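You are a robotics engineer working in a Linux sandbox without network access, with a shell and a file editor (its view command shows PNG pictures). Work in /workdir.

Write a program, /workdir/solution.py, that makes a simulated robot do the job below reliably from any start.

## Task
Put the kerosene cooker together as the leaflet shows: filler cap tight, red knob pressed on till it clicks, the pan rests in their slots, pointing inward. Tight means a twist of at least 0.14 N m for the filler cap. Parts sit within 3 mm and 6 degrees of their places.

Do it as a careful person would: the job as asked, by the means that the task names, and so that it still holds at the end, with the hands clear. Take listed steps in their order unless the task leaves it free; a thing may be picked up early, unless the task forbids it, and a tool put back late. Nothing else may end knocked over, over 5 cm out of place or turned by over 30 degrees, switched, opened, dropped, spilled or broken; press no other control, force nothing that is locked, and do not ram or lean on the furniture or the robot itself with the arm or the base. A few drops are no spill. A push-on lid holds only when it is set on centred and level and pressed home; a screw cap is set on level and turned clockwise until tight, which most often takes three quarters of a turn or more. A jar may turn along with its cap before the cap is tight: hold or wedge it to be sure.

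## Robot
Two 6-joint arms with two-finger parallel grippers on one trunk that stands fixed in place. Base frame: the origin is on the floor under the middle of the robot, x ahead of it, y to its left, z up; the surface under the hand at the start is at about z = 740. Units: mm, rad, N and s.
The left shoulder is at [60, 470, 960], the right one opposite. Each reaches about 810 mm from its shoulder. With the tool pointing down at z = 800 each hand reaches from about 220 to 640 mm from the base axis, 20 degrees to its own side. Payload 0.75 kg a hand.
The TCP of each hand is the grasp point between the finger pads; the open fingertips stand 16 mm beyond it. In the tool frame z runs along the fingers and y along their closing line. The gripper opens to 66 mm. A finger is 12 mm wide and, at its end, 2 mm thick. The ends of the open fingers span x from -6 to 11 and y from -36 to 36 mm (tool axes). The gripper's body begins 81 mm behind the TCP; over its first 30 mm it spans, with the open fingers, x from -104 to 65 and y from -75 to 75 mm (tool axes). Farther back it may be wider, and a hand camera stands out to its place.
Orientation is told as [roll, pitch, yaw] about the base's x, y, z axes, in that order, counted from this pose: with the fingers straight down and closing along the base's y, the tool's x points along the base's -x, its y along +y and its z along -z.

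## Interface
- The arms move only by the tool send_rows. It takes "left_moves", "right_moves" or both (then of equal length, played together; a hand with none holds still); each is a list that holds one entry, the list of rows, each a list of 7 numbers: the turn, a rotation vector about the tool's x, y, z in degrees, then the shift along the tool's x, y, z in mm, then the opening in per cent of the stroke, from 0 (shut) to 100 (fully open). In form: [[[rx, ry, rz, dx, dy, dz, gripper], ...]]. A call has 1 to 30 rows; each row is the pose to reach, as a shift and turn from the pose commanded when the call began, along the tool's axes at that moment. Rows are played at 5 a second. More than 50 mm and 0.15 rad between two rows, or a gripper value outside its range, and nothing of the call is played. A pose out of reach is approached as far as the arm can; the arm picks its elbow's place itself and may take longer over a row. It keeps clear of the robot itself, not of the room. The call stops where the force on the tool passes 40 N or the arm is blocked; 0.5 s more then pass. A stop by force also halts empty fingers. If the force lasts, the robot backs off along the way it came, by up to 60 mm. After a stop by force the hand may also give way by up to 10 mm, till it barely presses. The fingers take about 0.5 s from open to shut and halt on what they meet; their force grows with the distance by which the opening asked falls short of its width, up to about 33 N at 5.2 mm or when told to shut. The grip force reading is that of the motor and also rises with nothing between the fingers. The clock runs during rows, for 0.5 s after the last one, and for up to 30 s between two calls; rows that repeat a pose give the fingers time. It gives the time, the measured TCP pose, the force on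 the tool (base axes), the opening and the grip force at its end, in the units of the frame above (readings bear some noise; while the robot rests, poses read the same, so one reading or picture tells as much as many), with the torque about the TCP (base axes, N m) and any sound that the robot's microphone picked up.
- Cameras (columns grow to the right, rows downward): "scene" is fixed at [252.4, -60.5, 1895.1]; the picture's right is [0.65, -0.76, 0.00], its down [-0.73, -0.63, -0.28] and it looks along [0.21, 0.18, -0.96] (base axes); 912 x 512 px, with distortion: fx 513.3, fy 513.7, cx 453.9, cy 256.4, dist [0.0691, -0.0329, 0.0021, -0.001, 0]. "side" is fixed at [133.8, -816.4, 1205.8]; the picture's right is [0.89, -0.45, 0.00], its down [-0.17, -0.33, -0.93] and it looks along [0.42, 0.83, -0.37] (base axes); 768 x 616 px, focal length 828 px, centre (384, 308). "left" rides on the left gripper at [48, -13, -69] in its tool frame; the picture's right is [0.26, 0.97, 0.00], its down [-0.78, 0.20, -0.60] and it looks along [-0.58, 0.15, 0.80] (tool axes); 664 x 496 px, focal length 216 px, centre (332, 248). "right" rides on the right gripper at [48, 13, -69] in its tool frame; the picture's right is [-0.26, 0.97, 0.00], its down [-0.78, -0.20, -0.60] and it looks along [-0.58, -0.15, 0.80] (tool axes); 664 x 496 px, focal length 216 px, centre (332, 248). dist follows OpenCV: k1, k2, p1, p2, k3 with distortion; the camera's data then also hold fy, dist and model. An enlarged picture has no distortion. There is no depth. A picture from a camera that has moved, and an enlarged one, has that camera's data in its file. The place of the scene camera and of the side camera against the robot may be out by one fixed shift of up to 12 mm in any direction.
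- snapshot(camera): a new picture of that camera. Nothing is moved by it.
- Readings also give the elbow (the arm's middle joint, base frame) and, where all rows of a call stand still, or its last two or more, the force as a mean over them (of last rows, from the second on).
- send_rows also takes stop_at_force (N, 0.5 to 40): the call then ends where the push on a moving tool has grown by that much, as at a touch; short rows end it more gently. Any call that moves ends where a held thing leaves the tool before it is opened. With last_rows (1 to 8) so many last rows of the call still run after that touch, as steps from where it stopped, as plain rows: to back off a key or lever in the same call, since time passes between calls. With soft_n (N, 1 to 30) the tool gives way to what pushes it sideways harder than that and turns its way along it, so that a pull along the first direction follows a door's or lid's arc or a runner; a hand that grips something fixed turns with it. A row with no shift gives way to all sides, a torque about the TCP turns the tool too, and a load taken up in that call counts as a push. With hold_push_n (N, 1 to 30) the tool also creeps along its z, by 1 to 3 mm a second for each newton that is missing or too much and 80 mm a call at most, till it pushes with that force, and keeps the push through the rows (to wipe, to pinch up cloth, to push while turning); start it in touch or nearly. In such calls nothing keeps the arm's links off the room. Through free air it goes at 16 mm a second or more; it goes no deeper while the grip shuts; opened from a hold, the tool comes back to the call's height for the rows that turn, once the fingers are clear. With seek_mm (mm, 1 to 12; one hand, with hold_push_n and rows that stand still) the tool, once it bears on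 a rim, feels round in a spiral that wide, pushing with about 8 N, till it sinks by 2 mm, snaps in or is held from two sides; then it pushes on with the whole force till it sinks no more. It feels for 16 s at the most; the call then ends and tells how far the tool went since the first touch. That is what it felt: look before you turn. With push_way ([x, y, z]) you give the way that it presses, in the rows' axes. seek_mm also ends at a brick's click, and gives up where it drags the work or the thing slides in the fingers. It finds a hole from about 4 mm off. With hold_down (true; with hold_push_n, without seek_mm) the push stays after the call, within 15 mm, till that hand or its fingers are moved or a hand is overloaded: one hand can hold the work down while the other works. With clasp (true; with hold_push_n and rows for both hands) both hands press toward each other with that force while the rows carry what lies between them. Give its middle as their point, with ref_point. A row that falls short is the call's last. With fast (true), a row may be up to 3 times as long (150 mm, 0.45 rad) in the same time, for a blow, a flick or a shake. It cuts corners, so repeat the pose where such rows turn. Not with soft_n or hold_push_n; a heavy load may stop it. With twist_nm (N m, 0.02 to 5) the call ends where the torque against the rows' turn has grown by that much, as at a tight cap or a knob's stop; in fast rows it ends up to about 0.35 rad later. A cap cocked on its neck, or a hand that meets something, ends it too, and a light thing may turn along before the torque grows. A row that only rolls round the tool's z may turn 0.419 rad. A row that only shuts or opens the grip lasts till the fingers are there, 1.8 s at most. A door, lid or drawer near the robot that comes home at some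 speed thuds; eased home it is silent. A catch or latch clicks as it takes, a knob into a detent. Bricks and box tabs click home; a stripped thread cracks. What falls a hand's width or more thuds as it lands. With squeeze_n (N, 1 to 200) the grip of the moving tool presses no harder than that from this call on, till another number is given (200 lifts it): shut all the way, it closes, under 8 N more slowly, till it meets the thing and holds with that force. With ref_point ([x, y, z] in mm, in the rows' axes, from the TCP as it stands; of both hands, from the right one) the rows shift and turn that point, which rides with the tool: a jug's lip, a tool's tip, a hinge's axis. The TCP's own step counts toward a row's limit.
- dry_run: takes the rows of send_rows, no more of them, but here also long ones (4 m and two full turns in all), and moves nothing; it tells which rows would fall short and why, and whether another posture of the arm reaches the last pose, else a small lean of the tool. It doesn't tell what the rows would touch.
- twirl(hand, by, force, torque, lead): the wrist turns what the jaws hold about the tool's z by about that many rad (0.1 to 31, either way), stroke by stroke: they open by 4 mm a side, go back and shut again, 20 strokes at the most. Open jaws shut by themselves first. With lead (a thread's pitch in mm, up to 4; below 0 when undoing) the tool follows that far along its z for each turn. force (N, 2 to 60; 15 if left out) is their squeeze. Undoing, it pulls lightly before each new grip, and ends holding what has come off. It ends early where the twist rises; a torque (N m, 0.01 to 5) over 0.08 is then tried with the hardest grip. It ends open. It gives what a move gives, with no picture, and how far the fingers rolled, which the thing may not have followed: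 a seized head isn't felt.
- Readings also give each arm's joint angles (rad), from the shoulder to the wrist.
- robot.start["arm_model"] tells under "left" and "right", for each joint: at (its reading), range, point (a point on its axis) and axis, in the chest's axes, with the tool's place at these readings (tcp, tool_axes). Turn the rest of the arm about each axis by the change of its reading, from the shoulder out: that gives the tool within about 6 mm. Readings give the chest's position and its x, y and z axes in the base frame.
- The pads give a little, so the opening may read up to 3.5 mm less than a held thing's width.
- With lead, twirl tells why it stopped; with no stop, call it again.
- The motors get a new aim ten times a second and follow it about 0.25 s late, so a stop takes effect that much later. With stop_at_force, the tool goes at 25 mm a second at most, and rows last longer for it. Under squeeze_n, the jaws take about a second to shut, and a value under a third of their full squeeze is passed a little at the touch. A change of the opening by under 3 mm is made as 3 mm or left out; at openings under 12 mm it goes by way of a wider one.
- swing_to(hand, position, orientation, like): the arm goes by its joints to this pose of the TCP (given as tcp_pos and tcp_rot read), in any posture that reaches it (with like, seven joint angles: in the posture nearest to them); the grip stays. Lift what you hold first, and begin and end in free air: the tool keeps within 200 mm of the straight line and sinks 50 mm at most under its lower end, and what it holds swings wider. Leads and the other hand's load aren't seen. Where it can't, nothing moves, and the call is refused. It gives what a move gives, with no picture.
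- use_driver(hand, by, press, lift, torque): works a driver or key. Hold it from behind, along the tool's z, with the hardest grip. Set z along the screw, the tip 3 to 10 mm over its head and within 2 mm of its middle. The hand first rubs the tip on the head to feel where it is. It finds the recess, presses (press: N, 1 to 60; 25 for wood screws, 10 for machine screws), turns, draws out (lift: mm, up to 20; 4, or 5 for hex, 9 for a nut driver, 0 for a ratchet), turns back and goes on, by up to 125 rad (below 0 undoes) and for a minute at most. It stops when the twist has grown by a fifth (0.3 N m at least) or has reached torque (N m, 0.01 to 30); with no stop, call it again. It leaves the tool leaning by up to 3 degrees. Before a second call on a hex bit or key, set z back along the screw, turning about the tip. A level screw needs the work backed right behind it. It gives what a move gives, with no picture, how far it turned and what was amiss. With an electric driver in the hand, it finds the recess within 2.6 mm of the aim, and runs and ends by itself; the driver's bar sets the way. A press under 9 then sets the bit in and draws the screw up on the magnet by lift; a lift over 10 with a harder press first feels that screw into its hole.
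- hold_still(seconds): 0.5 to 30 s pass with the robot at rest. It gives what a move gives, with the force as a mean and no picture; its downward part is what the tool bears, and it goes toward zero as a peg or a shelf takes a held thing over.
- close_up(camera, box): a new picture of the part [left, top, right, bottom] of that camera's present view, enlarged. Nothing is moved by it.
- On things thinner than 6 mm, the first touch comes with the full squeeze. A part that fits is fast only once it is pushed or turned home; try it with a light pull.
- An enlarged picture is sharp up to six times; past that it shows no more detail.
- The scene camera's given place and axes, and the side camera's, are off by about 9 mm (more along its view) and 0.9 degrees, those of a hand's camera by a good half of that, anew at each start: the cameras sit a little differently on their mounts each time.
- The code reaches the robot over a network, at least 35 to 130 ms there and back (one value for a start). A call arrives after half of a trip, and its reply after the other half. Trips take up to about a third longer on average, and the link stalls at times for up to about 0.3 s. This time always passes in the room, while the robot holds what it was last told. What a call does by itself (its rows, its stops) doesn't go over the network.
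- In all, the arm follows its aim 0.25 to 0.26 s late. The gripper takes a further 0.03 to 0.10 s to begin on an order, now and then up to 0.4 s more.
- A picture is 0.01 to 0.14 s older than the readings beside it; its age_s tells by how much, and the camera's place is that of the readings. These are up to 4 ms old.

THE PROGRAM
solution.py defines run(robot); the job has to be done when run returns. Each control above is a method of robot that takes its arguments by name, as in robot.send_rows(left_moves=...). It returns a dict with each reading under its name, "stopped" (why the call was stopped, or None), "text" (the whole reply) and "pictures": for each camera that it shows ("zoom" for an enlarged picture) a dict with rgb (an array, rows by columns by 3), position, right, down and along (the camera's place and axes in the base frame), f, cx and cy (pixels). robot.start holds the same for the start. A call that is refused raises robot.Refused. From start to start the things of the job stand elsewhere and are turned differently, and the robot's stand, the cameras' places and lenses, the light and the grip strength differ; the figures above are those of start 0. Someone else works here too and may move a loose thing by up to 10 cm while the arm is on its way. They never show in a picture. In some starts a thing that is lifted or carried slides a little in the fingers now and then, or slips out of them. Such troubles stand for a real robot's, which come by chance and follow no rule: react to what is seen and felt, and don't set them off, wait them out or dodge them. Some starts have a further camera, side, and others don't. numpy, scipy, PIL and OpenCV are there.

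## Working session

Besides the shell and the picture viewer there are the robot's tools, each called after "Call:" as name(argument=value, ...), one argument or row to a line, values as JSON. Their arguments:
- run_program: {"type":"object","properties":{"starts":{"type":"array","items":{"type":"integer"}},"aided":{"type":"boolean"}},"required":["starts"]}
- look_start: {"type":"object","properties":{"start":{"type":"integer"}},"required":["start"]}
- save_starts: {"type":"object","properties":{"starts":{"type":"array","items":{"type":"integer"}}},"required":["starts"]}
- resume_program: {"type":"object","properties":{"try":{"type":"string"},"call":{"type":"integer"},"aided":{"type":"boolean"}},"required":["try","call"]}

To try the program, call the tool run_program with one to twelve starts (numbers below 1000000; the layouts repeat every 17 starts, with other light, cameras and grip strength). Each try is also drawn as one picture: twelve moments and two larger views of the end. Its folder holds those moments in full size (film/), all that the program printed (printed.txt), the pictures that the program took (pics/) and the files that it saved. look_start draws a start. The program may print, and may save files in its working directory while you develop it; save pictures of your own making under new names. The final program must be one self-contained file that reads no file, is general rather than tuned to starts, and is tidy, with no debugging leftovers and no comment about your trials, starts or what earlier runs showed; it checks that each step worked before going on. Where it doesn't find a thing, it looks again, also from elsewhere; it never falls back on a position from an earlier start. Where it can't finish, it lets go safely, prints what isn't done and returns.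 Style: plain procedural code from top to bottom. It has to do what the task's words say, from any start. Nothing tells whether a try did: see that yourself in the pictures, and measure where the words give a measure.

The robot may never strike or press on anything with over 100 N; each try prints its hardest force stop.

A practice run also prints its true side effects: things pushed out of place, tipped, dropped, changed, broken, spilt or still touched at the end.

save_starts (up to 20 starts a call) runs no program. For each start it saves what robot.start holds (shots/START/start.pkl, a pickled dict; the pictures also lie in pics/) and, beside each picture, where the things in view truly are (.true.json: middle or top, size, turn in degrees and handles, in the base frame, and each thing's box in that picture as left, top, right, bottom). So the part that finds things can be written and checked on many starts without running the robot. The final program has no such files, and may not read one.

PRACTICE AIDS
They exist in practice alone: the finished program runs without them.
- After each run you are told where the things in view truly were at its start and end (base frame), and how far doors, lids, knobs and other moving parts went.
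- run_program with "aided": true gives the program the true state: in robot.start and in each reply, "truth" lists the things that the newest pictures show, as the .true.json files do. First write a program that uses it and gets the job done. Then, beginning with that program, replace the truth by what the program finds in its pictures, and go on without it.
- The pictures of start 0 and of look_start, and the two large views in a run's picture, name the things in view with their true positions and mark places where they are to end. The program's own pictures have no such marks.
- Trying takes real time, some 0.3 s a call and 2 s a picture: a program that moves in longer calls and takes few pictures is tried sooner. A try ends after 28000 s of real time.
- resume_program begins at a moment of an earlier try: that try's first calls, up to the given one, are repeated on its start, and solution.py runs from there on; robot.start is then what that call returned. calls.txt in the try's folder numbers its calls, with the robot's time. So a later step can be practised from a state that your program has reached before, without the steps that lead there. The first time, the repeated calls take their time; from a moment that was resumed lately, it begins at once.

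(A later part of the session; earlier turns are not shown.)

```bash
cd /workdir && sed -n 861,1340p solution.py
```

```text
        put(job, tank, on_table(*pose[:2, 3], heading(pose)))
        picture["view"] = picture["view"] @ pose @ inv(tank["pose"])


def offers_for(job, picture, kind):
    """Poses on the table at which this kind of part may be, each with how sure it is."""
    model = [(SHAPES[kind], np.eye(4))]
    stances = [spin(angle) for angle in np.radians(np.arange(0, 360, 15 if kind in OBLONG else 360))]
    poses = candidates(picture, model, stances, busy_places(job, picture, kind), {"ring": 1, "rest": 6}.get(kind, 3))
    if kind == "ring":
        poses = [best_turn(picture, model, pose) for pose in poses]
    if kind == "rest":
        poses += [pose @ spin(np.pi) for pose in poses]
    return [(*judge(job, picture, model, pose, spread((0, 0, 6 * (kind in NOT_ROUND)), (3, 3, 0))), kind) for pose in poses]


def find_fallen_ring(job, picture):
    """A ring that has fallen may lie on or lean against other things: try all slants along the ray through the largest dark patch."""
    ring, grid, view = job["things"]["ring"], table_grid(), picture["view"]
    tints = sample(picture, pixels(picture, moved(view, grid)), 1) - picture["white"]
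    dark = (tints.mean(-1) < -0.75) & (tints.std(-1) < 0.13) & (inside_top(job, grid) > 0) & (off_leaflet(*grid.T).T > 0)
    place = grid.reshape(-1, 3)[cv2.blur(np.float32(dark), (40, 40)).argmax()]
    ray = inv(view)[:3, 3] - place
    poses = [shift(*(place + ray * height / ray[2])) @ spin(tilt, (np.cos(way), np.sin(way), 0))
             for tilt, height in ((0.25, 40), (0.25, 150), (0.7, 70), (1.1, 90)) for way in np.radians(range(0, 360, 45))]
    score, pose = 0, None
    for prior in (spread((12, 12, 35), (18, 18, 25)), spread((4, 4, 12), (5, 5, 12))):
        score, pose = max((judge(job, picture, model_of(job, ring), pose, prior) for pose in poses), key=lambda item: item[0])
        poses = [pose @ spin(angle) for angle in np.radians(range(0, 120, 20))]
    if score > 0.3:
        ring["pose"] = pose


def missing_parts(job):
    return [thing for thing in job["things"].values()
            if thing["kind"] != "tank" and thing["pose"] is None and thing["seat"] is None and thing["grip"] is None]


def find_parts(job, picture, kinds, least):
    """Give each missing part of these kinds the surest pose that no other thing takes up."""
    kinds = sorted({kind for thing in missing_parts(job) for kind in thing["may be"]} & set(kinds))
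    offers = [offer for kind in kinds for offer in offers_for(job, without_known(job, picture), kind)]
    for score, pose, kind in sorted(offers, key=lambda offer: -offer[0]):
        thing = next((thing for thing in missing_parts(job) if kind in thing["may be"]), None)
        free = all(norm(other["pose"][:2, 3] - pose[:2, 3]) > max(FOOTPRINTS[other["kind"]], FOOTPRINTS[kind]) for other in standing(job))
        if score > least + 0.15 * any(norm(place - pose[:2, 3]) < 15 for place in job["false finds"]) and thing and free:
            thing["kind"], thing["pose"] = kind, pose


def find_missing(job, picture, tank_last_seen=None):
    """Search a picture for what is not on the map, first for the things that are hardest to mistake."""
    if job["things"]["tank"]["pose"] is None:
        find_tank(job, picture, tank_last_seen)
    for kinds, least in ((["ring"], 0.2), ([kind for kind in SHAPES if "rest" not in kind], 0.3), (SHAPES, 0.25)):
        find_parts(job, picture, kinds, least)


# ---------------------------------------------------------------- looking with a hand camera

PADS = (2.3, 0, 11)
WELL_FITTED = 0.85


def finger_bodies(arm):
    return [(FINGERS[side], arm["mount"] @ shift(0, side * arm["width"] / 2)) for side in (-1, 1)]


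def held_bodies(arm):
    return [(LOOSE_SHAPES[arm["holds"]["kind"]], arm["mount"] @ arm["holds"]["grip"])] if arm["holds"] else []


def view_of(arm):
    return arm["mount"] @ inv(tool_pose(arm))


def find_fingers(job, arm, picture):
    """Learn from the empty fingers how the camera sits on the hand, if they show better than they did so far."""
    result = fit(picture, finger_bodies(arm), bodies_of(standing(job), view_of(arm)), arm["mount"] @ shift(z=-70), spread(0.5, 5))
    if result["share"].min() > arm["fitted"]:
        arm["mount"], arm["fitted"] = result["change"] @ arm["mount"], result["share"].min()


def squared(grip, planned):
    """The grip, less what the pads do not allow: from the planned one it can only turn about their closing line and shift across it."""
    pads = shift(*PADS)
    return pads @ pose_of(step_of(inv(pads) @ grip @ inv(planned) @ pads) * (0, 1, 0, 1, 0, 1)) @ inv(pads) @ planned


def slid_by(kind, grip):
    """How far a part with this grip has sunk in the fingers."""
    return moved(inv(grip), PADS)[2] - HOLDS[kind][0][2]


def find_grip(job, arm, picture):
    """Learn how the part sits in the fingers: about as before, or, where that fits clearly better, slid down; hardly ever up.

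    Where bare metal mirrors its surroundings, its edges count whichever side of them is darker.
    """
    thing, others, pivot = arm["holds"], finger_bodies(arm) + bodies_of(standing(job), view_of(arm)), arm["mount"] @ shift(*PADS)
    down = np.r_[0, 0, 0, 8 * tool_pose(arm)[2, :3]]
    guesses = ((0.05, thing["grip"], spread((1.5, 3, 2), (1.5, 0.7, 1.5)) / (10 if thing["fitted"] else 1)),
               (0, squared(thing["grip"], thing["planned"]), spread((1, 5, 1.5), (1.5, 0.7, 1.5)) + np.outer(down, down)))
    for shading, least in ((1, 0.65), (0, 0.48)):
        tried = []
        for bonus, grip, prior in guesses:
            body = arm["mount"] @ grip
            result = fit(dict(picture, shading=shading), [(LOOSE_SHAPES[thing["kind"]], body)], others, pivot, prior)
            grip = inv(arm["mount"]) @ result["change"] @ body
            tried.append((result["score"] + bonus + 0.08 * min(slid_by(thing["kind"], grip) + 3, 0), result["score"], grip))
        _, score, grip = max(tried, key=lambda item: item[0])
        if score > least and holds_firmly(arm, thing):
            thing["grip"], thing["fitted"] = grip, score
            return
    thing["fitted"] = None
    raise Trouble(f"the {thing['name']} is not seen in the fingers")


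def locate(job, arm, picture, things, looseness):
    """Fit things to the picture, and share the mismatch between the arm's errors and the first thing's place."""
    basis, view = error_basis(arm, arm["joints"]), view_of(arm)
    carry = carry_of(inv(tool_pose(arm)) @ shift(*things[0]["pose"][:3, 3]))
    doubt = arm["doubt"] + np.diag(np.r_[0.0003 * FIXED_ERRORS ** 2, 0.3 * LOCAL_ERRORS ** 2])
    prior = basis @ doubt @ basis.T + carry @ looseness @ carry.T
    others = finger_bodies(arm) + held_bodies(arm) + bodies_of(standing(job, but=things), view)
    result = fit(picture, bodies_of(things, view), others, arm["mount"], prior)
    if result["score"] < (0.3 if picture["shading"] else 0.5) or result["length"].sum() < 40:
        return False
    pull, link = np.linalg.solve(prior, result["step"]), doubt @ basis.T
    arm["errors"] = arm["errors"] - link @ pull
    doubt = doubt - link @ np.linalg.solve(np.eye(6) + result["gained"] @ prior, result["gained"]) @ link.T
    arm["doubt"] = (doubt + doubt.T) / 2
    step, pose = looseness @ carry.T @ pull, things[0]["pose"]
    put(job, things[0], shift(*pose[:3, 3]) @ pose_of(step) @ frame(pose[:3, :3]))
    return True


def look(job, arm, target=None, doubtful=()):
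    """Take a picture and learn from it where the hand is, how it holds its part and where the target stands."""
    picture = picture_of(job["robot"].snapshot(camera=arm["hand"])["pictures"][arm["hand"]])
    kept = kept_errors(arm, arm["joints"])
    arm["errors"], arm["looked from"] = arm["errors"] * kept, arm["joints"]
    arm["doubt"] = arm["doubt"] * np.outer(kept, kept) + np.diag((1 - kept ** 2) * np.r_[FIXED_ERRORS, LOCAL_ERRORS] ** 2)
    if arm["holds"] and arm["holds"]["fitted"] is not None:
        find_grip(job, arm, picture)
    if not arm["holds"] and arm["fitted"] < WELL_FITTED:
        find_fingers(job, arm, picture)
    group = [thing for thing in with_mounted(job, target) if not among(thing, doubtful)] if target else []
    landmarks = standing(job, but=[*group, *doubtful])
    if landmarks:
        locate(job, arm, picture, landmarks, spread(0, 0))
    if target:
        blinkered = arm["holds"] and "ring" in (target["kind"], arm["holds"]["kind"])
        turn, place = target["kind"] in NOT_ROUND and not blinkered, target["pose"][:3, 3]
        found = any(locate(job, arm, dict(picture, shading=shading), group, spread((0, 0, turn * mm), (mm, mm, 0)))
                    for shading, mm in ((1, 2), (1, 10), (0, 3)))
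        if not found or norm(target["pose"][:3, 3] - place) > 15:
            raise Trouble(f"the {target['name']} is not where it was")
    return picture


def measure(job, arm, picture, thing):
    """Where a part that stands on the tank truly is, or None if it is not seen there."""
    view = view_of(arm)
    body = view @ thing["pose"]
    others = finger_bodies(arm) + held_bodies(arm) + bodies_of(standing(job, but=[thing]), view)
    prior = spread((2, 2, 3 * (thing["kind"] in NOT_ROUND)), (1.5, 1.5, 3))
    for shading, looseness, least in ((1, 1, 0.3), (0, 1, 0.8), (1, 16, 0.4)):
        result = fit(dict(picture, shading=shading), [(SHAPES[thing["kind"]], body)], others, body, looseness * prior)
        if result["score"] > least:
            return inv(view) @ result["change"] @ body
    return None


# ---------------------------------------------------------------- room to move

def box_points(outline, half_width, pitch=15):
    """Points on the faces of a prism, from its outline in the tool's x and z."""
    ring = np.vstack([np.linspace(a, b, int(norm(np.subtract(a, b)) / pitch) + 1, endpoint=False)
                      for a, b in zip(outline, outline[1:] + outline[:1])])
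    return np.array([(x, y, z) for x, z in ring for y in np.linspace(-half_width, half_width, int(2 * half_width / pitch) + 2)])


HAND_POINTS = np.vstack([
    box_points(oblong(-22, 22, -100, -70), 76), box_points(oblong(22, 36, -101, -94), 60),
    box_points(oblong(-26, 24, -215, -100), 24, 20), box_points(oblong(43, 67, -94, -70), 25),
    box_points([(-104, -100), (-26, -112), (-26, -148), (-114, -126)], 31)])
FINGER_POINTS = np.array([(x, y, z) for z, x0, x1, y1 in ((16, -2.4, 7.5, 1.7), (4, -6, 10, 6.6), (-10, -11, 13, 12.4),
                                                           (-25, -15, 16, 18.5), (-44, -23, 31, 28), (-60, -23, 30, 28))
                          for x in (x0, (x0 + x1) / 2, x1) for y in (y1 / 6, y1)])
STAND = 185.0
COLUMNS = {kind: [(0, 0, FOOTPRINTS[kind], 2 * SHAPES[kind]["middle"][2])] for kind in SHAPES}
COLUMNS["ring"] = [(0, 0, 97, 13)]
COLUMNS["rest"] = [(x, 0, 7, 35) for x in np.linspace(-26, 26, 6)]
COLUMNS["tank"] = [(0, 0, 117, 48), (0, 0, 52, 90), (*NECK, 13, 82), (*PIN, 4, 74), (*PIN, 14, 61), (118, 0, 10, 61)] + [
    (95 * np.cos(a), 95 * np.sin(a), 11, 177) for a in np.radians(POSTS)]


def columns_of(things):
    """Upright columns that cover the things: x, y, radius and the height of the top."""
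    columns = [(*moved(thing["pose"], (x, y, 0))[:2], radius, thing["pose"][2, 3] + top + radius * np.sin(lean(thing["pose"])))
               for thing in things for x, y, radius, top in COLUMNS[thing["kind"]]]
    return np.reshape(columns, (-1, 4))


def clearance(arm, tools, opening, columns, carried=np.zeros((0, 3))):
    """For a stack of tool poses, how far hand, forearm and carried points stay from columns, table, leaflet and stand."""
    fingers = np.vstack([(FINGER_POINTS + (0, opening / 2, 0)) * (1, side, 1) for side in (-1, 1)])
    points = np.vstack([fingers, carried, HAND_POINTS]) @ tools[:, :3, :3].transpose(0, 2, 1) + tools[:, None, :3, 3]
    wrists = tools[:, :3, 3] - arm["links"][2] * tools[:, :3, 2]
    back = unit(arm["shoulder"] - wrists)
    forearm = [wrists + along * back + aside * np.cross(back, UP) - (0, 0, 35 - along / 8)
               for along in range(0, 280, 20) for aside in (-30, -10, 10, 30)]
    x, y, z = np.concatenate([points, np.stack(forearm, 1)], 1).T
    room = np.minimum(off_leaflet(x, y, z), np.maximum(x - STAND, z - 845))
    room[len(fingers):] = np.minimum(room, z - TABLE)[len(fingers):]
    for middle_x, middle_y, radius, top in columns:
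        room = np.minimum(room, np.maximum(np.hypot(x - middle_x, y - middle_y) - radius, z - top))
    return room.min(0)


def lifted(arm, pose, height):
    """The pose raised by so much, and leaning toward the shoulder or away from it as little as the joints ask."""
    axis, leans = unit(np.cross(pose[:3, 3] - arm["shoulder"], UP)), np.radians(np.arange(-60, 61, 2))
    poses = np.tile(shift(z=height) @ pose, (len(leans), 1, 1))
    poses[:, :3, :3] = rotation(np.outer(leans, axis)) @ pose[:3, :3]
    joints = true_joints(arm, poses)
    return poses[np.argmin(abs(joints - np.clip(joints, LOWEST, HIGHEST))[:, 1:5].sum(1) + 0.05 * abs(leans))]


def travel(job, arm, goal, opening=None, watchful=False):
    """Go up, across above everything, and down to the goal, with a new opening from the top on.

    If watchful, a part that has slid on the way up is not taken across.
    """
    start, columns = tool_pose(arm), columns_of(standing(job))
    carried = moved(arm["holds"]["grip"], SHAPES[arm["holds"]["kind"]]["corners"][::3]) if arm["holds"] else np.zeros((0, 3))
    for height in np.arange(max(start[2, 3], goal[2, 3]), 1200, 15):
        first, last = [true_joints(arm, lifted(arm, pose, height - pose[2, 3])) for pose in (start, goal)]
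        count = int(abs((last - first) * (16, 12, 12, 8, 8, 8)).max()) + 2
        across = [shift(*arm["errors"][18:21]) @ chain(arm, joints)[6] for joints in np.linspace(first, last, count)]
        fine = np.array([pose for a, b in zip(across, across[1:]) for pose in [a] + between(a, b, 15)])
        if clearance(arm, fine, max(arm["opening"], opening or 0), columns, carried).min() > 28:
            break
    up, down = [[lifted(arm, pose, rise) for rise in np.arange(height - pose[2, 3], 0, -25)[1:]] + [lifted(arm, pose, 0)]
                for pose in (start, goal)]
    for leg in np.array_split([lifted(arm, start, 0)] * (not up[1:]) + up[-2::-1], 2 if watchful and up[2:] else 1):
        drive(job, arm, [reading_for(arm, pose) for pose in leg])
        if watchful:
            look(job, arm)
            if slid_by(arm["holds"]["kind"], arm["holds"]["grip"]) > 4:
                raise Trouble(f"the {arm['holds']['name']} slides in the fingers")
    arm["opening"] = opening or arm["opening"]
    drive(job, arm, [reading_for(arm, pose) for pose in across + down])


def park(job, arm):
    """Take the arm out of the other's way and out of the scene camera's view."""
    side = np.sign(arm["shoulder"][1])
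    goal = shift(300, 660 * side, 1070) @ spin(0.67 * side) @ spin(np.pi, (0, 1, 0))
    if norm(tool_pose(arm)[:3, 3] - goal[:3, 3]) > 60:
        travel(job, arm, goal)


def park_arms(job, but=None):
    for arm in job["arms"].values():
        if arm is not but:
            park(job, arm)


def nearest_arm(job, place):
    return min(job["arms"].values(), key=lambda arm: norm(arm["shoulder"] - place))


def viewpoint(job, arm, thing, turn, least=90):
    """The lowest pose of the tool, turned aside by so much, from which its camera has a free view of a thing."""
    middle = moved(thing["pose"], SHAPES[thing["kind"]]["middle"])
    away = middle - arm["shoulder"]
    place = middle - unit(away * (1, 1, 0)) * max(norm(away[:2]) - 700, 0)
    beside = shift(*place) @ spin(np.angle(flat(away)) + turn) @ shift(-35) @ spin(np.pi, (0, 1, 0))
    for height in range(least, 270, 20):
        tool = lifted(arm, beside, height)
        view = arm["mount"] @ inv(tool)
        sight = moved(view, [middle])
        if (cast(bodies_of(standing(job, but=[thing]), view), unit(sight))[0][0] > norm(sight)
                and clearance(arm, tool[None], 66, columns_of(standing(job)))[0] > 25):
            break
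    return tool


def guesses_for(thing):
    """The ways in which a part may lie where it was found: kind, pose, and how loosely that holds. The ring may lean on something."""
    if thing["kind"] == "ring":
        return [("ring", thing["pose"], spread(4, 6))]
    return [(kind, thing["pose"] @ spin(np.radians(angle)), spread((0, 0, 12 * (kind in OBLONG)), (7, 7, 1.5)))
            for kind in thing["may be"] for angle in range(0, 360, 30 if kind in OBLONG else 360)]


def inspect(job, thing):
    """Where it is in doubt how a part lies on the table, look from two sides; the guess that explains most edges wins."""
    if thing["seat"] is not None or not thing["in doubt"]:
        return
    arm, guesses, gains, fits = nearest_arm(job, thing["pose"][:3, 3]), guesses_for(thing), 0, []
    park_arms(job, but=arm)
    for turn in (-0.75, 0.75):
        travel(job, arm, viewpoint(job, arm, thing, turn, 170 if thing["kind"] == "ring" else 90), 66)
        picture, view = look(job, arm, doubtful=[thing]), view_of(arm)
        others = finger_bodies(arm) + bodies_of(standing(job, but=[thing]), view)
        fits.append([fit(picture, [(SHAPES[kind], view @ pose)], others, view @ pose, prior) for kind, pose, prior in guesses])
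        gains += np.array([result["length"].sum() * (result["score"] - 0.4) for result in fits[-1]])
    kind, pose, _ = guesses[gains.argmax()]
    best = max((results[gains.argmax()] for results in fits), key=lambda result: result["score"] * result["length"].sum())
    if best["score"] < 0.37:
        job["false finds"].append(pose[:2, 3])
        thing["pose"] = None
        raise Trouble(f"the {thing['name']} is not where it seemed to be")
    thing["kind"], thing["may be"], thing["in doubt"] = kind, [kind], False
    thing["pose"] = pose @ pose_of(best["step"] * (1, 1, 1, 1, 1, kind == "ring"))


def survey(job):
    """Find anew every thing that is in no hand, with the scene camera."""
    park_arms(job)
    picture = enlarged_picture(job, "scene", job["scene"])
    known = [(thing, thing["pose"]) for thing in standing(job) if thing["kind"] != "tank" and thing["seat"] is None]
    tank = job["things"]["tank"]["pose"]
    for thing in job["things"].values():
        thing["pose"] = None
    find_top(job, picture)
    find_tank(job, picture, tank)
    for thing, pose in known:
        if judge(job, picture, model_of(job, thing), pose, spread((0, 0, 1), (2, 2, 0)))[0] > 0.25:
            thing["pose"] = pose
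    for thing in missing_parts(job) if job["scene"] is not None else ():
        suspect(thing)
        if thing["kind"] == "ring":
            find_fallen_ring(job, picture)
    find_missing(job, picture, tank)
    job["scene"] = picture["view"]


def search_from_above(job):
    """Sweep the table with the hand cameras till every thing is found, and the fingers have shown well against it."""
    for arm in job["arms"].values():
        side = np.sign(arm["shoulder"][1])
        for x, y, yaw in ((400, 380, 0.2), (290, 330, 0.3), (450, 170, 0.5), (260, 100, 0.6)):
            lacking = missing_parts(job) or job["things"]["tank"]["pose"] is None
            if lacking or arm["fitted"] < WELL_FITTED:
                travel(job, arm, shift(x, side * y, 1000) @ spin(-side * yaw) @ spin(np.pi, (0, 1, 0)), 44)
                look(job, arm)
            if lacking:
                find_missing(job, dict(enlarged_picture(job, arm["hand"], view_of(arm)), fingers=finger_bodies(arm)))
        park(job, arm)


# ---------------------------------------------------------------- choosing grips and routes
# For each kind: the point between the pads in the part's frame, the width there, and the opening to come and go with.

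HOLDS = {"cap": ((0, 0, 11), 34, 50), "knob": ((0, 0, 14), 22, 38), "narrow sleeve": ((0, 0, 55), 40, 58),
         "spreader": ((0, 0, 18.5), 13, 32), "wide sleeve": ((0, 0, 51), 58, 66), "drum": ((0, 46.6, 64), 3, 17),
         "ring": ((0, 70, 7.5), 48, 64), "rest": ((6, 0, 22), 10, 40), "tank": ((95, 0, 135), 17.6, 40),
         "lying cap": ((2, 0, 17), 34, 50), "upturned cap": ((0, 0, 10.5), 34, 50), "lying knob": ((2, 0, 10.5), 21, 38),
         "upturned knob": ((0, 0, 11), 21, 38), "lying narrow sleeve": ((15, 0, 20), 40, 58), "lying wide sleeve": ((14, 0, 29), 58, 66),
         "lying drum": ((29, 46.4, 44), 3, 20), "upended rest": ((2, 0, 25), 10, 34), "left-side rest": ((-9, 0, 9), 35, 52),
         "right-side rest": ((-9, 0, 9), 35, 52)}

# For each kind: its seat on what bears it, and the heights above that seat at which it meets something on its way in.
SEATS = {"cap": shift(*NECK, 72), "knob": shift(*PIN, 62), "narrow sleeve": shift(z=79), "spreader": shift(z=68),
         "wide sleeve": shift(z=79), "drum": shift(z=79), "ring": shift(z=165), "rest": shift(59, 0, 4)}
ENTRIES = {"cap": (10,), "knob": (12,), "narrow sleeve": (11,), "spreader": (7,), "wide sleeve": (92, 7), "drum": (92, 7),
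           "ring": (12,), "rest": (14,)}
MARGINS = np.array([0.1, 0.05, 0.12, 0.1, 0.1, 0.15])


def grip_at(kind, place, flip, tilt):
    """The tool's pose in the part's frame: at a place round it, turned, and tilted about the closing line."""
    pads = (1.2, 0, 11) if kind == "cap" else PADS
    return spin(place) @ shift(*HOLDS[kind][0]) @ spin(flip) @ spin(np.pi + tilt, (0, 1, 0)) @ inv(shift(*pads))


def grips_for(kind):
    limit = {"ring": 24, "drum": 40, "tank": 40}.get(kind, 56 if kind in FALLEN else 48)
    tilts, places = np.radians(range(-limit, limit + 1, 8)), np.radians({"ring": range(0, 120, 10), "tank": POSTS}.get(kind, [0]))
    flips = (0, np.pi) if kind in (*NOT_ROUND, *FALLEN, "drum") else (0,)
    grips = np.array([grip_at(kind, place, flip, tilt) for place in places for flip in flips for tilt in tilts])
    return grips[grips[:, 0, 2] < -0.7] if kind == "lying drum" else grips


def same_poses(kind, pose):
    """The poses at which the part looks as it does at this one."""
    step = 120 if kind == "ring" else 15 if kind not in OBLONG else 180 if kind.endswith(("sleeve", "drum")) else 360
    return np.array([pose @ spin(np.radians(angle)) for angle in range(0, 360, step)])


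def starts_for(job, thing):
    """The poses in which a part may be taken, with their costs; a rest turns and tips between fingers that close on it askew."""
    if thing["kind"] != "rest" or thing["seat"] is not None:
        return same_poses(thing["kind"], thing["pose"]), 0.0
    middle, tips = shift(*HOLDS["rest"][0]), (0, -15, 15, -30, 30) if job["caution"] > 1 else (0,)
    skews = np.radians([(turn, tip) for turn in (0, -15, 15, -30, 30, -42, 42) for tip in tips if np.hypot(turn, tip) < 45])
    starts = [thing["pose"] @ middle @ spin(turn) @ spin(tip, (1, 0, 0)) @ inv(middle) for turn, tip in skews]
    return np.array(starts), abs(skews) @ [[4], [10]]


def slots_of(ring):
    return np.array([ring @ spin(angle) @ SEATS["rest"] for angle in np.radians(SLOTS)])


def seats_for(job, thing):
    """The poses at which the part may be put on."""
    things, kind, base = job["things"], thing["upright"], bearer_of(job, thing)["pose"]
    if kind == "cap":
        return base @ np.array([SEATS[kind], SEATS[kind] @ spin(np.pi)])
    if kind == "rest":
        taken = [other["pose"] for other in things.values() if other["kind"] == kind and other["done"]]
        return np.array([slot for slot in slots_of(base) if all(norm(slot - pose) > 30 for pose in taken)])
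    return same_poses(kind, (things["narrow sleeve"]["pose"] if kind == "spreader" else base) @ SEATS[kind])


def rise_of(kind):
    """How far the hand has to rise from its grip till the fingertips are above the part."""
    return 2 * SHAPES[kind]["middle"][2] - HOLDS[kind][0][2] + 7


def grip_costs(job, arm, thing, poses, grips, entry=0):
    """For each pose of a part and each grip, how awkward it is to work there; infinite where it cannot be done."""
    kind, tools = thing["kind"], (poses[:, None] @ grips).reshape(-1, 4, 4)
    joints = np.stack([true_joints(arm, shift(z=height) @ tools) for height in (0, max(rise_of(kind), entry) + 12)])
    joints[..., 5] -= arm["errors"][5]
    spare = np.minimum(joints - LOWEST, HIGHEST - joints).min(0)
    tilt = np.arccos(np.clip(-tools[:, 2, 2], -1, 1))
    leeway, stretch = (spare / MARGINS).min(1), job["caution"] if thing["grip"] is None else 4
    costs = 2 * tilt + 0.1 * abs(joints[0, :, 5]) + 4 * np.maximum(0.47 - spare[:, 2], 0) + 3 * np.maximum(1 - leeway, 0)
    steepest = 0.1 if entry and kind == "cap" else 0.6 if kind == "drum" and stretch < 3 else 1
    costs[(leeway < 1 - stretch / 3) | (tilt > steepest)] = np.inf
    fine, columns = np.flatnonzero(np.isfinite(costs)), columns_of(standing(job, but=with_mounted(job, thing)))
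    for some in np.array_split(fine, len(fine) // 200 + 1) if len(fine) else ():
        room = clearance(arm, tools[some], HOLDS[kind][2], columns)
        costs[some] += np.where(room > 2 - 0.6 * stretch, 10 / (np.maximum(room, 0) + 2), np.inf)
    return costs.reshape(len(poses), len(grips))


def plan_move(job, thing, goals, entry=0, extra=0.0):
    """The cheapest way to take a part to one of the goals, which may have extra costs."""
    plans = []
    for arm in job["arms"].values():
        if thing["grip"] is None:
            grips, (starts, skewed) = grips_for(thing["kind"]), starts_for(job, thing)
            taking = grip_costs(job, arm, thing, starts, grips) + skewed
        else:
            grips, starts = inv(thing["grip"])[None], [None]
            taking = np.array([[0 if arm["holds"] is thing else np.inf]])
        usable = np.flatnonzero(np.isfinite(taking.min(0)))
        if len(usable) and len(goals):
            costs = taking.min(0)[usable] + grip_costs(job, arm, thing, goals, grips[usable], entry) + np.reshape(extra, (-1, 1))
            goal, grip = np.unravel_index(costs.argmin(), costs.shape)
            plans.append({"cost": costs.min(), "arm": arm, "start": starts[taking[:, usable[grip]].argmin()],
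                          "grip": grips[usable[grip]], "goal": goals[goal]})
    return min(plans, key=lambda plan: plan["cost"], default={"cost": np.inf})


def supposing(job, name, pose):
    """The job as it would be with one thing at another pose."""
    return dict(job, things={**job["things"], name: dict(job["things"][name], pose=pose)})


def far_off(job, thing):
    """Whether a part lies so far away that no hand takes it with ease."""
    arm, (starts, _) = nearest_arm(job, thing["pose"][:3, 3]), starts_for(job, thing)
    return (norm(thing["pose"][:2, 3] - arm["shoulder"][:2]) > 600
            and np.isinf(grip_costs(job, arm, thing, starts, grips_for(thing["kind"]))).all())


def rests_in_reach(job, ring):
    """Whether every pan rest can be taken to every slot of a ring at this pose, if need be from hand to hand."""
    job = supposing(job, "ring", ring)
    return all(np.isfinite(plan_move(job, rest, slot, ENTRIES["rest"][0])["cost"])
               or np.isfinite(plan_hand_over(job, rest, slot, "rest")["cost"])
               for rest in standing(job) if rest["kind"] == "rest" for slot in slots_of(ring)[:, None])
```

```bash
cd /workdir && sed -n 1341,1865p solution.py
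```

```text
def free_spots(job, thing, avoid=()):
    """Poses on the table, twelve at each place, where the part is clear of all things and of the columns to avoid."""
    grid = table_grid()[32:-32:12, ::10].reshape(-1, 3)
    size, room = FOOTPRINTS[thing["kind"]], off_leaflet(*grid.T)
    for x, y, radius, _ in [*columns_of(standing(job, but=[thing])), *avoid]:
        room = np.minimum(room, norm(grid[:, :2] - (x, y), axis=1) - radius)
    near = np.min([norm(grid[:, :2] - arm["shoulder"][:2], axis=1) for arm in job["arms"].values()], 0) < 620
    places = grid[near & (room > size + 28) & (inside_top(job, grid) > max(size + 8, 45)), :2]
    return np.reshape([on_table(*place, yaw) for place in places for yaw in np.radians(range(0, 360, 30))], (-1, 4, 4))


def plan_hand_over(job, thing, goals, kind):
    """The cheapest way to set a part down, as it lies or turned into the given kind, where a hand can take it anew.

    That next grip is to serve for the goals, or else to slant enough for another quarter turn.
    """
    then = thing if kind == thing["kind"] else dict(thing, kind=kind)
    spots = free_spots(job, then)
    grips, onward = grips_for(kind), np.full(len(spots), np.inf)
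    for arm in job["arms"].values():
        leaving = (np.where(grips[:, 0, 2] < -0.6, 0, np.inf) if kind in FALLEN
                   else grip_costs(job, arm, then, goals, grips, ENTRIES[kind][0]).min(0))
        if then is not thing and kind not in FALLEN:
            leaving = np.minimum(leaving, 6)
        usable = np.isfinite(leaving)
        if usable.any() and len(spots):
            onward = np.minimum(onward, (grip_costs(job, arm, then, spots, grips[usable]) + leaving[usable]).min(1))
    if kind not in NOT_ROUND:
        onward = np.repeat(onward.reshape(-1, 12).min(1), 12)
    if then is not thing:
        spots = spots @ inv(SHAPES[thing["kind"]]["tip"])
    return plan_move(job, thing, spots[np.isfinite(onward)], extra=onward[np.isfinite(onward)])


def plan_aside(job, thing, place, distance, avoid=()):
    """The cheapest way to set a part down on a free spot at about this distance from a place."""
    spots = free_spots(job, thing, avoid)
    extra = abs(norm(spots[:, :2, 3] - place[:2], axis=1) - distance) / 80
    near = extra < extra.min(initial=9) + 3
    return plan_move(job, thing, spots[near], extra=extra[near])


# ---------------------------------------------------------------- choosing where the tank is to stand
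# Here places and directions on the table are complex numbers.

TRAIL = 190.0
EASY_REACH = {"cap": 520, "knob": 560, "ring": 530, "rest": 505}


def flat(point):
    return point[0] + 1j * point[1]


def stance_of(pose):
    return flat(pose[:, 3]), flat(pose[:, 0])


def towed(middle, facing, post, way):
    """Where the tank ends when the post at this angle is drawn along a straight way; it trails behind like a cart."""
    out = facing * np.exp(1j * post)
    off = np.angle(out * np.conj(way))
    turn = np.exp(1j * (2 * np.arctan(np.tan(off / 2) * np.exp(-abs(way) / TRAIL)) - off))
    return middle + way + HOLDS["tank"][0][0] * out * (1 - turn), facing * turn


def towed_pose(pose, post, way):
    middle, facing = towed(*stance_of(pose), post, way)
    return on_table(middle.real, middle.imag, np.angle(facing))


def strain(job, parts, middle, facing):
    """How hard it is to put these parts on a tank that stands so; a drag counts about 1.

    With caution, the seats are to be nearer, and the tank is to leave more room for the hand that takes the first part.
    """
    place, caution = parts[0]["pose"][:3, 3], job["caution"]
    hand = flat(place + 60 * unit(nearest_arm(job, place)["shoulder"] - place))
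    total = caution * (parts[0]["seat"] is None) * np.maximum(270 - abs(middle - hand), 0) / 60
    for thing in parts:
        kind, costs = thing["upright"], []
        seat = middle + facing * {"cap": flat(NECK), "knob": flat(PIN)}.get(kind, 0)
        for arm in job["arms"].values():
            shoulder = flat(arm["shoulder"])
            away = thing["pose"] is not None and abs(flat(thing["pose"][:, 3]) - shoulder) > (570 if kind == "cap" else 660)
            beyond = np.maximum(abs(seat - shoulder) - EASY_REACH.get(kind, 560) + 25 * caution, 0)
            handing = (20 if kind == "ring" else 2.5) * (1 + 2 * caution)
            costs.append((beyond / 35) ** 3 * (1 if kind in ("cap", "knob") else 0.4) + away * handing)
        total = total + np.min(costs, 0) + np.maximum(STAND + 55 + 10 * caution - seat.real, 0) / 10
    return total


def drags_from(job, middle, facing, loose):
    """All drags from this stance: post, way, stance reached, cost, and which of the loose things are in the way."""
    post, off, length = [grid.ravel() for grid in np.meshgrid(np.radians(POSTS), np.radians(range(-120, 121, 20)), range(40, 290, 30))]
    way = length * facing * np.exp(1j * (post + off))
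    middles, facings = towed(middle, facing, post, way * np.linspace(0, 1, 7)[:, None])
    wrists = middles[::3] + facings[::3] * np.exp(1j * post) * np.reshape((95, 140, 185), (3, 1, 1))
    spans = np.array([abs(wrists - flat(arm["shoulder"])) for arm in job["arms"].values()])
    overhang = np.maximum(117 - inside_top(job, np.stack([middles[-1].real, middles[-1].imag], -1)), 0)
    fine = ((spans > 270) & (spans < 550 + 12 * job["caution"])).all(2).any((0, 1))
    fine &= (overhang <= 35 * job["things"]["knob"]["done"]) & (middles[-1].real < 590)
    middles, facings, length = middles[:, fine, None], facings[:, fine, None], length[fine]
    spots, sizes = np.array([flat(thing["pose"][:, 3]) for thing in loose]), [FOOTPRINTS[thing["kind"]] for thing in loose]
    gaps = np.minimum(abs(middles - spots) - 117, abs(middles + facings * PIN[0] - spots) - 12) - sizes
    in_way = gaps[1:].min(0) < np.minimum(14 + length[:, None] / 15, gaps[0] - 1)
    costs = 0.7 + length / 300 + (off[fine] / 2) ** 2 + overhang[fine] / 12
    return post[fine], way[fine], middles[-1, :, 0], facings[-1, :, 0], costs, in_way


def grip_for_drag(job, post, way):
    """The arm and the grip on this post that serve best all along the way, and the poses that the tank passes."""
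    tank = job["things"]["tank"]
    passed = np.array([towed_pose(tank["pose"], post, way * part) for part in np.linspace(0, 1, 9)])
    grips = np.split(grips_for("tank"), 3)[np.argmin(abs(np.radians(POSTS) - post))]
    costs = np.array([grip_costs(job, arm, tank, passed[::4], grips).sum(0) for arm in job["arms"].values()])
    hand, grip = np.unravel_index(costs.argmin(), costs.shape)
    return {"cost": costs.min(), "arm": job["arms"][HANDS[hand]], "grip": grips[grip], "post": post, "way": way, "passed": passed}


def plan_drag(job, parts):
    """The first of the drags that bring the tank within reach for these parts at the least cost; None where it is best left.

    The more drags there have been in a row, the more one has to gain.
    """
    tank = job["things"]["tank"]
    loose = standing(job, but=with_mounted(job, tank))
    tolls = np.array([thing["toll"] for thing in loose])
    queue, cheapest = [(0, 0, *stance_of(tank["pose"]), np.zeros(len(loose), bool), None)], {}
    best, best_drag, count = strain(job, parts, *stance_of(tank["pose"])) - 0.6 - 0.15 * job["drags"] ** 2, None, 0
    x, y, yaw = np.mgrid[330:590:10, -300:300:10, 0:360:10]
    least = strain(job, parts, x + 1j * y, np.exp(1j * np.radians(yaw))).min()
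    while queue and queue[0][0] + least < best:
        cost, _, middle, facing, cleared, first = heappop(queue)
        total = cost + strain(job, parts, middle, facing)
        if first and total < best and np.isfinite(grip_for_drag(job, *first[:2])["cost"]):
            best, best_drag = total, first
        posts, ways, middles, facings, costs, in_way = drags_from(job, middle, facing, loose)
        costs = cost + costs + (in_way & ~cleared) @ tolls
        for i in np.flatnonzero(costs + least < best):
            cell = (middles[i].real // 30, middles[i].imag // 30, np.angle(facings[i]) // 0.3)
            if costs[i] < cheapest.get(cell, np.inf) - 0.1:
                cheapest[cell], count = costs[i], count + 1
                heappush(queue, (costs[i], count, middles[i], facings[i], cleared | in_way[i], first or (posts[i], ways[i], in_way[i])))
    if best_drag is None:
        return None
    return dict(grip_for_drag(job, *best_drag[:2]), blockers=[thing for thing, hit in zip(loose, best_drag[2]) if hit])


# ---------------------------------------------------------------- taking and setting down

def goal_of(arm, target, offset, height):
    """The tool's pose at which it, or the part that it holds, is at an offset from the target, and raised by the height."""
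    pose = shift(z=height) @ (target["pose"] @ offset if target else offset)
    return pose @ inv(arm["holds"]["grip"]) if arm["holds"] else pose


def working_point(arm):
    return arm["holds"]["grip"][:3, 3] if arm["holds"] else PADS


def align(job, arm, target, offset, height, mm):
    """Move, look and correct till the hand is that near to its goal."""
    for attempt in range(6):
        settle(job, arm, goal_of(arm, target, offset, height), 0.8 * mm, working_point(arm))
        look(job, arm, target)
        miss, angle = miss_of(arm, goal_of(arm, target, offset, height), working_point(arm))
        if norm(miss * (1, 1, 0.5)) < mm * (1 + attempt / 4) and angle < 0.015 * (1 + mm):
            return
    raise Trouble(f"the {arm['hand']} hand does not come to its place")


def take(job, arm, thing, grip):
    """Close the fingers on a thing, with the tool at this pose in the thing's frame; aslant on the drum's wall they need more room."""
    _, width, opening = HOLDS[thing["kind"]]
    opening += 17 * (thing["kind"] == "drum" and thing["seat"] is None and grip[2, 2] > -0.8)
    aslant = thing["kind"] == "lying drum" or lean(thing["pose"]) > 0.1
    ready, rise = (grip @ shift(z=-30), 0) if aslant else (grip, rise_of(thing["kind"]) + 10)
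    park_arms(job, but=arm)
    travel(job, arm, goal_of(arm, thing, ready, rise + 30), opening)
    look(job, arm, thing)
    align(job, arm, thing, ready, rise, min((opening - width) / 4, 3))
    align(job, arm, thing, grip, 0, 1.6)
    set_opening(job, arm, 0)
    if not holds_firmly(arm, thing):
        raise Trouble(f"the fingers missed the {thing['name']}")


def holds_firmly(arm, thing):
    width = HOLDS[thing["kind"]][1]
    return max(width - 5, 0.3) < arm["width"] < width + 4


def pick_up(job, thing, plan):
    arm, turn = plan["arm"], inv(thing["pose"]) @ plan["start"]
    take(job, arm, thing, turn @ plan["grip"])
    thing["planned"], thing["fitted"], thing["seat"], arm["holds"] = inv(plan["grip"]), 0, None, thing
    thing["grip"] = squared(inv(tool_pose(arm)) @ thing["pose"] @ turn, thing["planned"])
    glide(job, arm, shift(z=rise_of(thing["kind"]) + 10) @ tool_pose(arm), 8)
    look(job, arm)


def release(job, arm, opening, kind):
    """Open the fingers where they are, and rise above the kind of thing that they held."""
    drive(job, arm, [arm["joints"]])
    set_opening(job, arm, opening)
    glide(job, arm, lifted(arm, tool_pose(arm), rise_of(kind) + 12), 8)


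def set_down(job, arm, spot, height):
    """Stand the held part on the table, feeling the way down from this height on."""
    thing, kind = arm["holds"], arm["holds"]["kind"]
    travel(job, arm, goal_of(arm, None, spot, height + 30))
    look(job, arm)
    align(job, arm, None, spot, height, 4)
    creep(job, arm, goal_of(arm, None, spot, -2), working_point(arm), 4)
    pose, thing["grip"], arm["holds"] = tool_pose(arm) @ thing["grip"], None, None
    if lean(spot) > 1:
        pose, thing["kind"] = pose @ SHAPES[kind]["tip"], FALLEN[kind][0]
        suspect(thing)
    thing["pose"] = on_table(*pose[:2, 3], heading(pose))
    release(job, arm, HOLDS[kind][2], thing["kind"])
    look(job, arm, thing)


def move_part(job, thing, plan):
    """Take a part to another spot on the table; one that is still in the hand after a setback may hang lower than it seems."""
    if not np.isfinite(plan["cost"]):
        raise Trouble(f"there is no way to move the {thing['name']}")
    height = 12 if thing["grip"] is None else 34
    if thing["grip"] is None:
        pick_up(job, thing, plan)
    set_down(job, plan["arm"], plan["goal"], height)


def fetch(job, thing, avoid, cautions):
    """Set a part down within easy reach and clear of some columns, with the first caution that allows it; tells whether one did."""
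    inspect(job, thing)
    for caution in cautions:
        plan = plan_aside(dict(job, caution=caution), thing, nearest_arm(job, thing["pose"][:3, 3])["shoulder"], 430, avoid)
        if np.isfinite(plan["cost"]):
            move_part(job, thing, plan)
            return True
    return False


def drag_tank(job, drag):
    """Clear the way and fetch what would end out of reach, then draw the tank by a post, turning the hand as the tank turns."""
    tank, arm, grip = job["things"]["tank"], drag["arm"], drag["grip"]
    way = np.vstack([columns_of([dict(tank, pose=pose)]) for pose in drag["passed"]])
    for thing in drag["blockers"]:
        if not fetch(job, thing, way, [job["caution"]]):
            thing["toll"] += 6
            return
    for thing in standing(job, but=with_mounted(job, tank)):
        if far_off(supposing(job, "tank", drag["passed"][-1]), thing):
            fetch(job, thing, way, range(4))
    take(job, arm, tank, grip)
    job["drags"] += 1
    goal, sag = flat(moved(drag["passed"][-1] @ grip, PADS)), arm["sag"]
    for _ in range(int(abs(drag["way"]) / 12) + 5):
        pads = flat(moved(tool_pose(arm), PADS))
        if abs(goal - pads) < 8 or abs(pads - flat(moved(tank["pose"] @ grip, PADS))) > 7:
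            break
        step = (goal - pads) * min(20 / abs(goal - pads), 1)
        glide(job, arm, towed_pose(tank["pose"], drag["post"], step) @ grip, 8)
        put(job, tank, towed_pose(tank["pose"], drag["post"], flat(moved(tool_pose(arm), PADS)) - pads))
        look(job, arm, tank)
    arm["sag"] = sag
    release(job, arm, HOLDS["tank"][2], "tank")
    look(job, arm, tank)


# ---------------------------------------------------------------- mounting
# For some kinds: the height above the seat to which the hand takes the part, and how much higher it may be let go.

LAST_WAY = {"cap": (4.5, 3.6), "knob": (3, 3.6), "ring": (0, 7), "rest": (0, 5.2)}
ASIDE = ((0, 0), (1.8, 0), (-1.6, 0), (0, 1.5), (0, -1.5))


def insert(job, arm, bearer, seat):
    """Carry the held part to its seat and let it down; where it is held up on a rim, try again a little aside."""
    thing = arm["holds"]
    entries, (stop, drop) = ENTRIES[thing["kind"]], LAST_WAY.get(thing["kind"], (-1, 3.6))
    travel(job, arm, goal_of(arm, bearer, seat, entries[0] + 40), watchful=True)
    look(job, arm, bearer)
    for height in entries[:-1]:
        align(job, arm, bearer, seat, height + 10, 2)
    for back, side in ASIDE:
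        aim = shift(*(inv(bearer["pose"]) @ tool_pose(arm))[:2, :2] @ (back + 0.9 * (thing["kind"] == "knob"), side)) @ seat
        align(job, arm, bearer, aim, entries[-1] + 9, 1.6)
        creep(job, arm, goal_of(arm, bearer, aim, stop), working_point(arm), 1.2)
        look(job, arm, bearer)
        above = -miss_of(arm, goal_of(arm, bearer, aim, stop), working_point(arm))[0][2]
        if above < drop:
            return
    raise Trouble(f"the {thing['name']} does not go down")


def screw_down(job, arm, cap, offset):
    """Turn the cap clockwise, in strokes that keep the hand clear of the posts, till the twist rises twice running."""
    middle, stops = arm["aim"], 0
    back, forth = np.clip((-0.6, 0.6), *[0.98 * bound[5] - arm["joints"][5] for bound in BOUNDS])
    for stroke in range(32):
        stopped = send(job, arm, between(arm["aim"], middle @ spin(forth), 5), twist_nm=0.2)
        stops = stops + 1 if "torque" in str(stopped) else 0
        if not holds_firmly(arm, cap):
            raise Trouble("the cap left the fingers")
        if stops == 2:
            return True
        set_opening(job, arm, HOLDS["cap"][2])
        send(job, arm, between(arm["aim"], middle @ spin(back), 5, 0.14))
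        put(job, cap, shift(z=-np.clip(cap["seat"][2, 3] - SEATS["cap"][2, 3], 0, (forth - back) / np.pi)) @ cap["pose"])
        if stroke % 2:
            align(job, arm, job["things"]["tank"], offset @ spin(back), 1, 2)
            drive(job, arm, [arm["joints"]])
            middle = arm["aim"] @ spin(-back)
        set_opening(job, arm, 0)
    return False


def press_home(job, arm, knob):
    """Press on the knob's middle with the shut fingertips (their lower edge, if they slant), harder and harder, till it clicks."""
    tip, sag = (2.5 - 5.5 * np.clip(tool_pose(arm)[2, 0] / 0.06, -1, 1), 0, 16), arm["sag"]
    pose = shift(*moved(knob["pose"], (0, 0, 22))) @ frame(tool_pose(arm)[:3, :3]) @ inv(shift(*tip))
    set_opening(job, arm, 0)
    settle(job, arm, shift(z=12) @ pose, 1.5, tip)
    creep(job, arm, shift(z=3) @ pose, tip, 1.5)
    for force in range(8, 31, 2):
        if "snap" in job["heard"] or norm(miss_of(arm, pose, tip)[0] * (1, 1, 0.8)) > 6.5:
            break
        press(job, arm, pose, tip, force)
    arm["sag"] = sag
    glide(job, arm, lifted(arm, tool_pose(arm), 20), 8)
    set_opening(job, arm, 66)
    return "snap" in job["heard"]


def check_seat(job, arm, thing, leeway):
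    """Look at a part that was put on; gives whether it sits as it should, and its step from there, or None if it is not seen."""
    picture = look(job, arm, bearer_of(job, thing), doubtful=with_mounted(job, thing))
    pose = measure(job, arm, picture, thing)
    if pose is None or pose[2, 3] < thing["pose"][2, 3] - 8:
        return False, None
    off = step_of(inv(thing["pose"]) @ pose)
    size = FOOTPRINTS[thing["kind"]]
    limits = leeway * np.array([min(2.3 / size, 0.08), 0.09, 3, 2.3 + size / 70])
    return ((norm(off[:2]), abs(off[2]), norm(off[3:5]), off[5]) < limits).all(), off


def note_seat(job, thing, right, off):
    """Enter such a finding in the map; tells whether the part sits right."""
    if off is None:
        for lost in with_mounted(job, thing):
            lost["seat"], lost["pose"], lost["done"] = None, None, False
    else:
        put(job, thing, thing["pose"] @ pose_of(off * ((0, 0, 1, 1, 1, 0) if right else 1)))
    return right


def seat_at(job, thing, pose):
    thing["kind"], thing["pose"], thing["seat"] = thing["upright"], pose, inv(job["things"]["tank"]["pose"]) @ pose


def still_sits(job, thing):
    """Go and look at a part on the cooker; a bad finding is dropped if two further views both speak against it."""
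    arm, findings = nearest_arm(job, job["things"]["tank"]["pose"][:3, 3]), []
    park_arms(job, but=arm)
    for turn in (0, -0.75, 0.75):
        travel(job, arm, viewpoint(job, arm, thing, turn), 66)
        findings.append(check_seat(job, arm, thing, 1.5))
        if findings[-1][0] == (turn == 0):
            return note_seat(job, thing, *findings[0])
    return note_seat(job, thing, *findings[-1])


def covered(job, name):
    """Whether a later part of the burner, or the ring, is on the cooker."""
    return any(job["things"][later]["seat"] is not None for later in PARTS[PARTS.index(name) + 1:7])


def review(job):
    """Check that the parts that sit loosely on the cooker have stayed in place, but for those that later ones hide."""
    things = job["things"]
    for name in PARTS[6 if things["ring"]["done"] else 3 if covered(job, "narrow sleeve") else 2:]:
        things[name]["done"] = things[name]["done"] and still_sits(job, things[name])


def mount(job, thing, plan):
    """Pick a part up, put it on, make it fast and check it; a cap that is on its neck already is only tightened."""
    bearer, arm, kind, job["heard"] = bearer_of(job, thing), plan["arm"], thing["kind"], ""
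    if kind == "cap" and thing["seat"] is not None:
        seat = inv(bearer["pose"]) @ plan["goal"]
        take(job, arm, thing, inv(thing["pose"]) @ plan["goal"] @ plan["grip"])
    else:
        pick_up(job, thing, plan)
        plan = plan_move(job, thing, seats_for(job, thing), ENTRIES[kind][0])
        if not np.isfinite(plan["cost"]):
            raise Trouble(f"the {thing['name']} sits awry in the fingers")
        seat = inv(bearer["pose"]) @ plan["goal"]
        insert(job, arm, bearer, seat)
        thing["grip"] = arm["holds"] = None
        seat_at(job, thing, shift(z=6 * (kind == "cap")) @ bearer["pose"] @ seat)
    fast = kind != "cap" or screw_down(job, arm, thing, seat @ grip_at("cap", 0, 0, 0))
    release(job, arm, HOLDS[kind][2], kind)
    if kind == "knob":
        fast = press_home(job, arm, thing)
    seat_at(job, thing, bearer["pose"] @ seat)
    thing["done"] = fast
    thing["done"] &= note_seat(job, thing, *check_seat(job, arm, thing, 1))


# ---------------------------------------------------------------- the job

def to_do(job):
    return [job["things"][name] for name in PARTS if not job["things"][name]["done"]]


def make_room(job, thing, seat):
    """Take a part nearer to the arm that serves its seat; if it is hemmed in, take a neighbour away."""
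    place = thing["pose"][:3, 3]
    neighbours = [other for other in standing(job, but=[thing, job["things"]["tank"]])
                  if other["seat"] is None and norm(other["pose"][:3, 3] - place) < 130 + FOOTPRINTS[other["kind"]]]
    for other in [thing] + sorted(neighbours, key=lambda other: norm(other["pose"][:3, 3] - place) - FOOTPRINTS[other["kind"]]):
        inspect(job, other)
        plan = plan_aside(job, other, nearest_arm(job, seat[:3, 3])["shoulder"], 430, [(*place[:2], 110, 0)] * (other is not thing))
        if np.isfinite(plan["cost"]) and norm(plan["goal"][:3, 3] - other["pose"][:3, 3]) > 30:
            return move_part(job, other, plan)
    raise Trouble(f"the {thing['name']} cannot be reached")


def advance(job, thing):
    """Do the next thing that this part needs: uncover its seat, bring the tank within reach, right it, hand it over, or mount it."""
    things, number = job["things"], PARTS.index(thing["name"])
    for later in [things[name] for name in PARTS[:number:-1] if things[name]["seat"] is not None and thing["upright"] != "rest"]:
        later["done"] = False
        move_part(job, later, plan_aside(job, later, nearest_arm(job, later["pose"][:3, 3])["shoulder"], 430))
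    if things["ring"]["seat"] is None:
        drag = plan_drag(job, [things[name] for name in PARTS[number:6 if number < 6 else None]])
        if drag:
            return drag_tank(job, drag)
    goals = seats_for(job, thing)
    if thing["kind"] == "ring" and job["caution"] < 3 and not rests_in_reach(job, goals[0]):
        job["caution"] += 1
        return None
    inspect(job, thing)
    if thing["kind"] in FALLEN:
        plan = plan_hand_over(job, thing, goals, FALLEN[thing["kind"]][0])
    else:
        plan = plan_move(job, thing, goals, ENTRIES[thing["kind"]][0])
        if np.isfinite(plan["cost"]):
            job["caution"] = job["drags"] = 0
            return mount(job, thing, plan)
    if not np.isfinite(plan["cost"]):
        plan = plan_hand_over(job, thing, goals, thing["kind"])
    if np.isfinite(plan["cost"]):
        return move_part(job, thing, plan)
    job["caution"] = min(job["caution"] + 1, 3)
    return make_room(job, thing, goals[0]) if job["caution"] == 3 else None


def free_hands(job):
    """Stand on the table what the hands still hold, and open them."""
    for arm in job["arms"].values():
        thing, arm["sag"] = arm["holds"], np.zeros(6)
        if thing and holds_firmly(arm, thing):
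            move_part(job, thing, plan_aside(job, thing, (tool_pose(arm) @ thing["grip"])[:3, 3], 0))
        elif thing:
            thing["pose"] = thing["grip"] = arm["holds"] = None
        if arm["opening"] == 0:
            set_opening(job, arm, arm["width"] + 16)


def take_stock(job, thing):
    """Free the hands and find everything anew.

    If this part is not seen on the table, it may be hidden on its seat by later ones, or have fallen onto it;
    failing that, follow up even a faint likeness.
    """
    free_hands(job)
    survey(job)
    search_from_above(job)
    if job["things"]["tank"]["pose"] is None:
        raise Trouble("the tank is not to be found")
    review(job)
    if thing["pose"] is None and thing is to_do(job)[0]:
        for seat in seats_for(job, thing)[:3 if thing["upright"] == "rest" else 1]:
            seat_at(job, thing, shift(z=6 * (thing["upright"] == "cap")) @ seat)
            thing["done"] = (covered(job, thing["name"]) or still_sits(job, thing)) and thing["kind"] not in ("cap", "knob")
            if thing["pose"] is not None:
                return
        park_arms(job)
        suspect(thing)
        find_parts(job, enlarged_picture(job, "scene", job["scene"]), thing["may be"], 0.02)
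        thing["patience"] -= 3 if thing["pose"] is not None else 8
        if thing["pose"] is None:
            raise Trouble(f"the {thing['name']} is not to be found")


def run(robot):
    """Put the parts on in the leaflet's order; after a setback, take stock and go on while the part's patience lasts."""
    job = {"robot": robot, "scene": None, "heard": "", "caution": 0, "drags": 0, "false finds": [],
           "arms": {hand: new_arm(robot.start, hand) for hand in HANDS}, "things": {name: new_thing(name) for name in ("tank",) + PARTS}}
    unsure, setbacks = True, (Trouble, robot.Refused, ValueError)
    while to_do(job) and to_do(job)[0]["patience"] > 0:
        thing = to_do(job)[0]
        thing["patience"] -= 1
        try:
            if unsure or thing["pose"] is None:
                take_stock(job, thing)
            else:
                advance(job, thing)
            unsure = False
            if thing["done"] and (thing["kind"] == "drum" or not to_do(job)):
                review(job)
        except setbacks as trouble:
            print(f"Setback with the {thing['name']}: {trouble}.")
            unsure = True
            suspect(thing)
    for finish in (free_hands, park_arms):
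        try:
            finish(job)
        except setbacks as trouble:
            print(f"Setback at the end: {trouble}.")
    if to_do(job):
        print("Not done:", ", ".join(thing["name"] for thing in to_do(job)))
```

```bash
cd /workdir && cmp final.py solution.py
```

```text
(no output)
```

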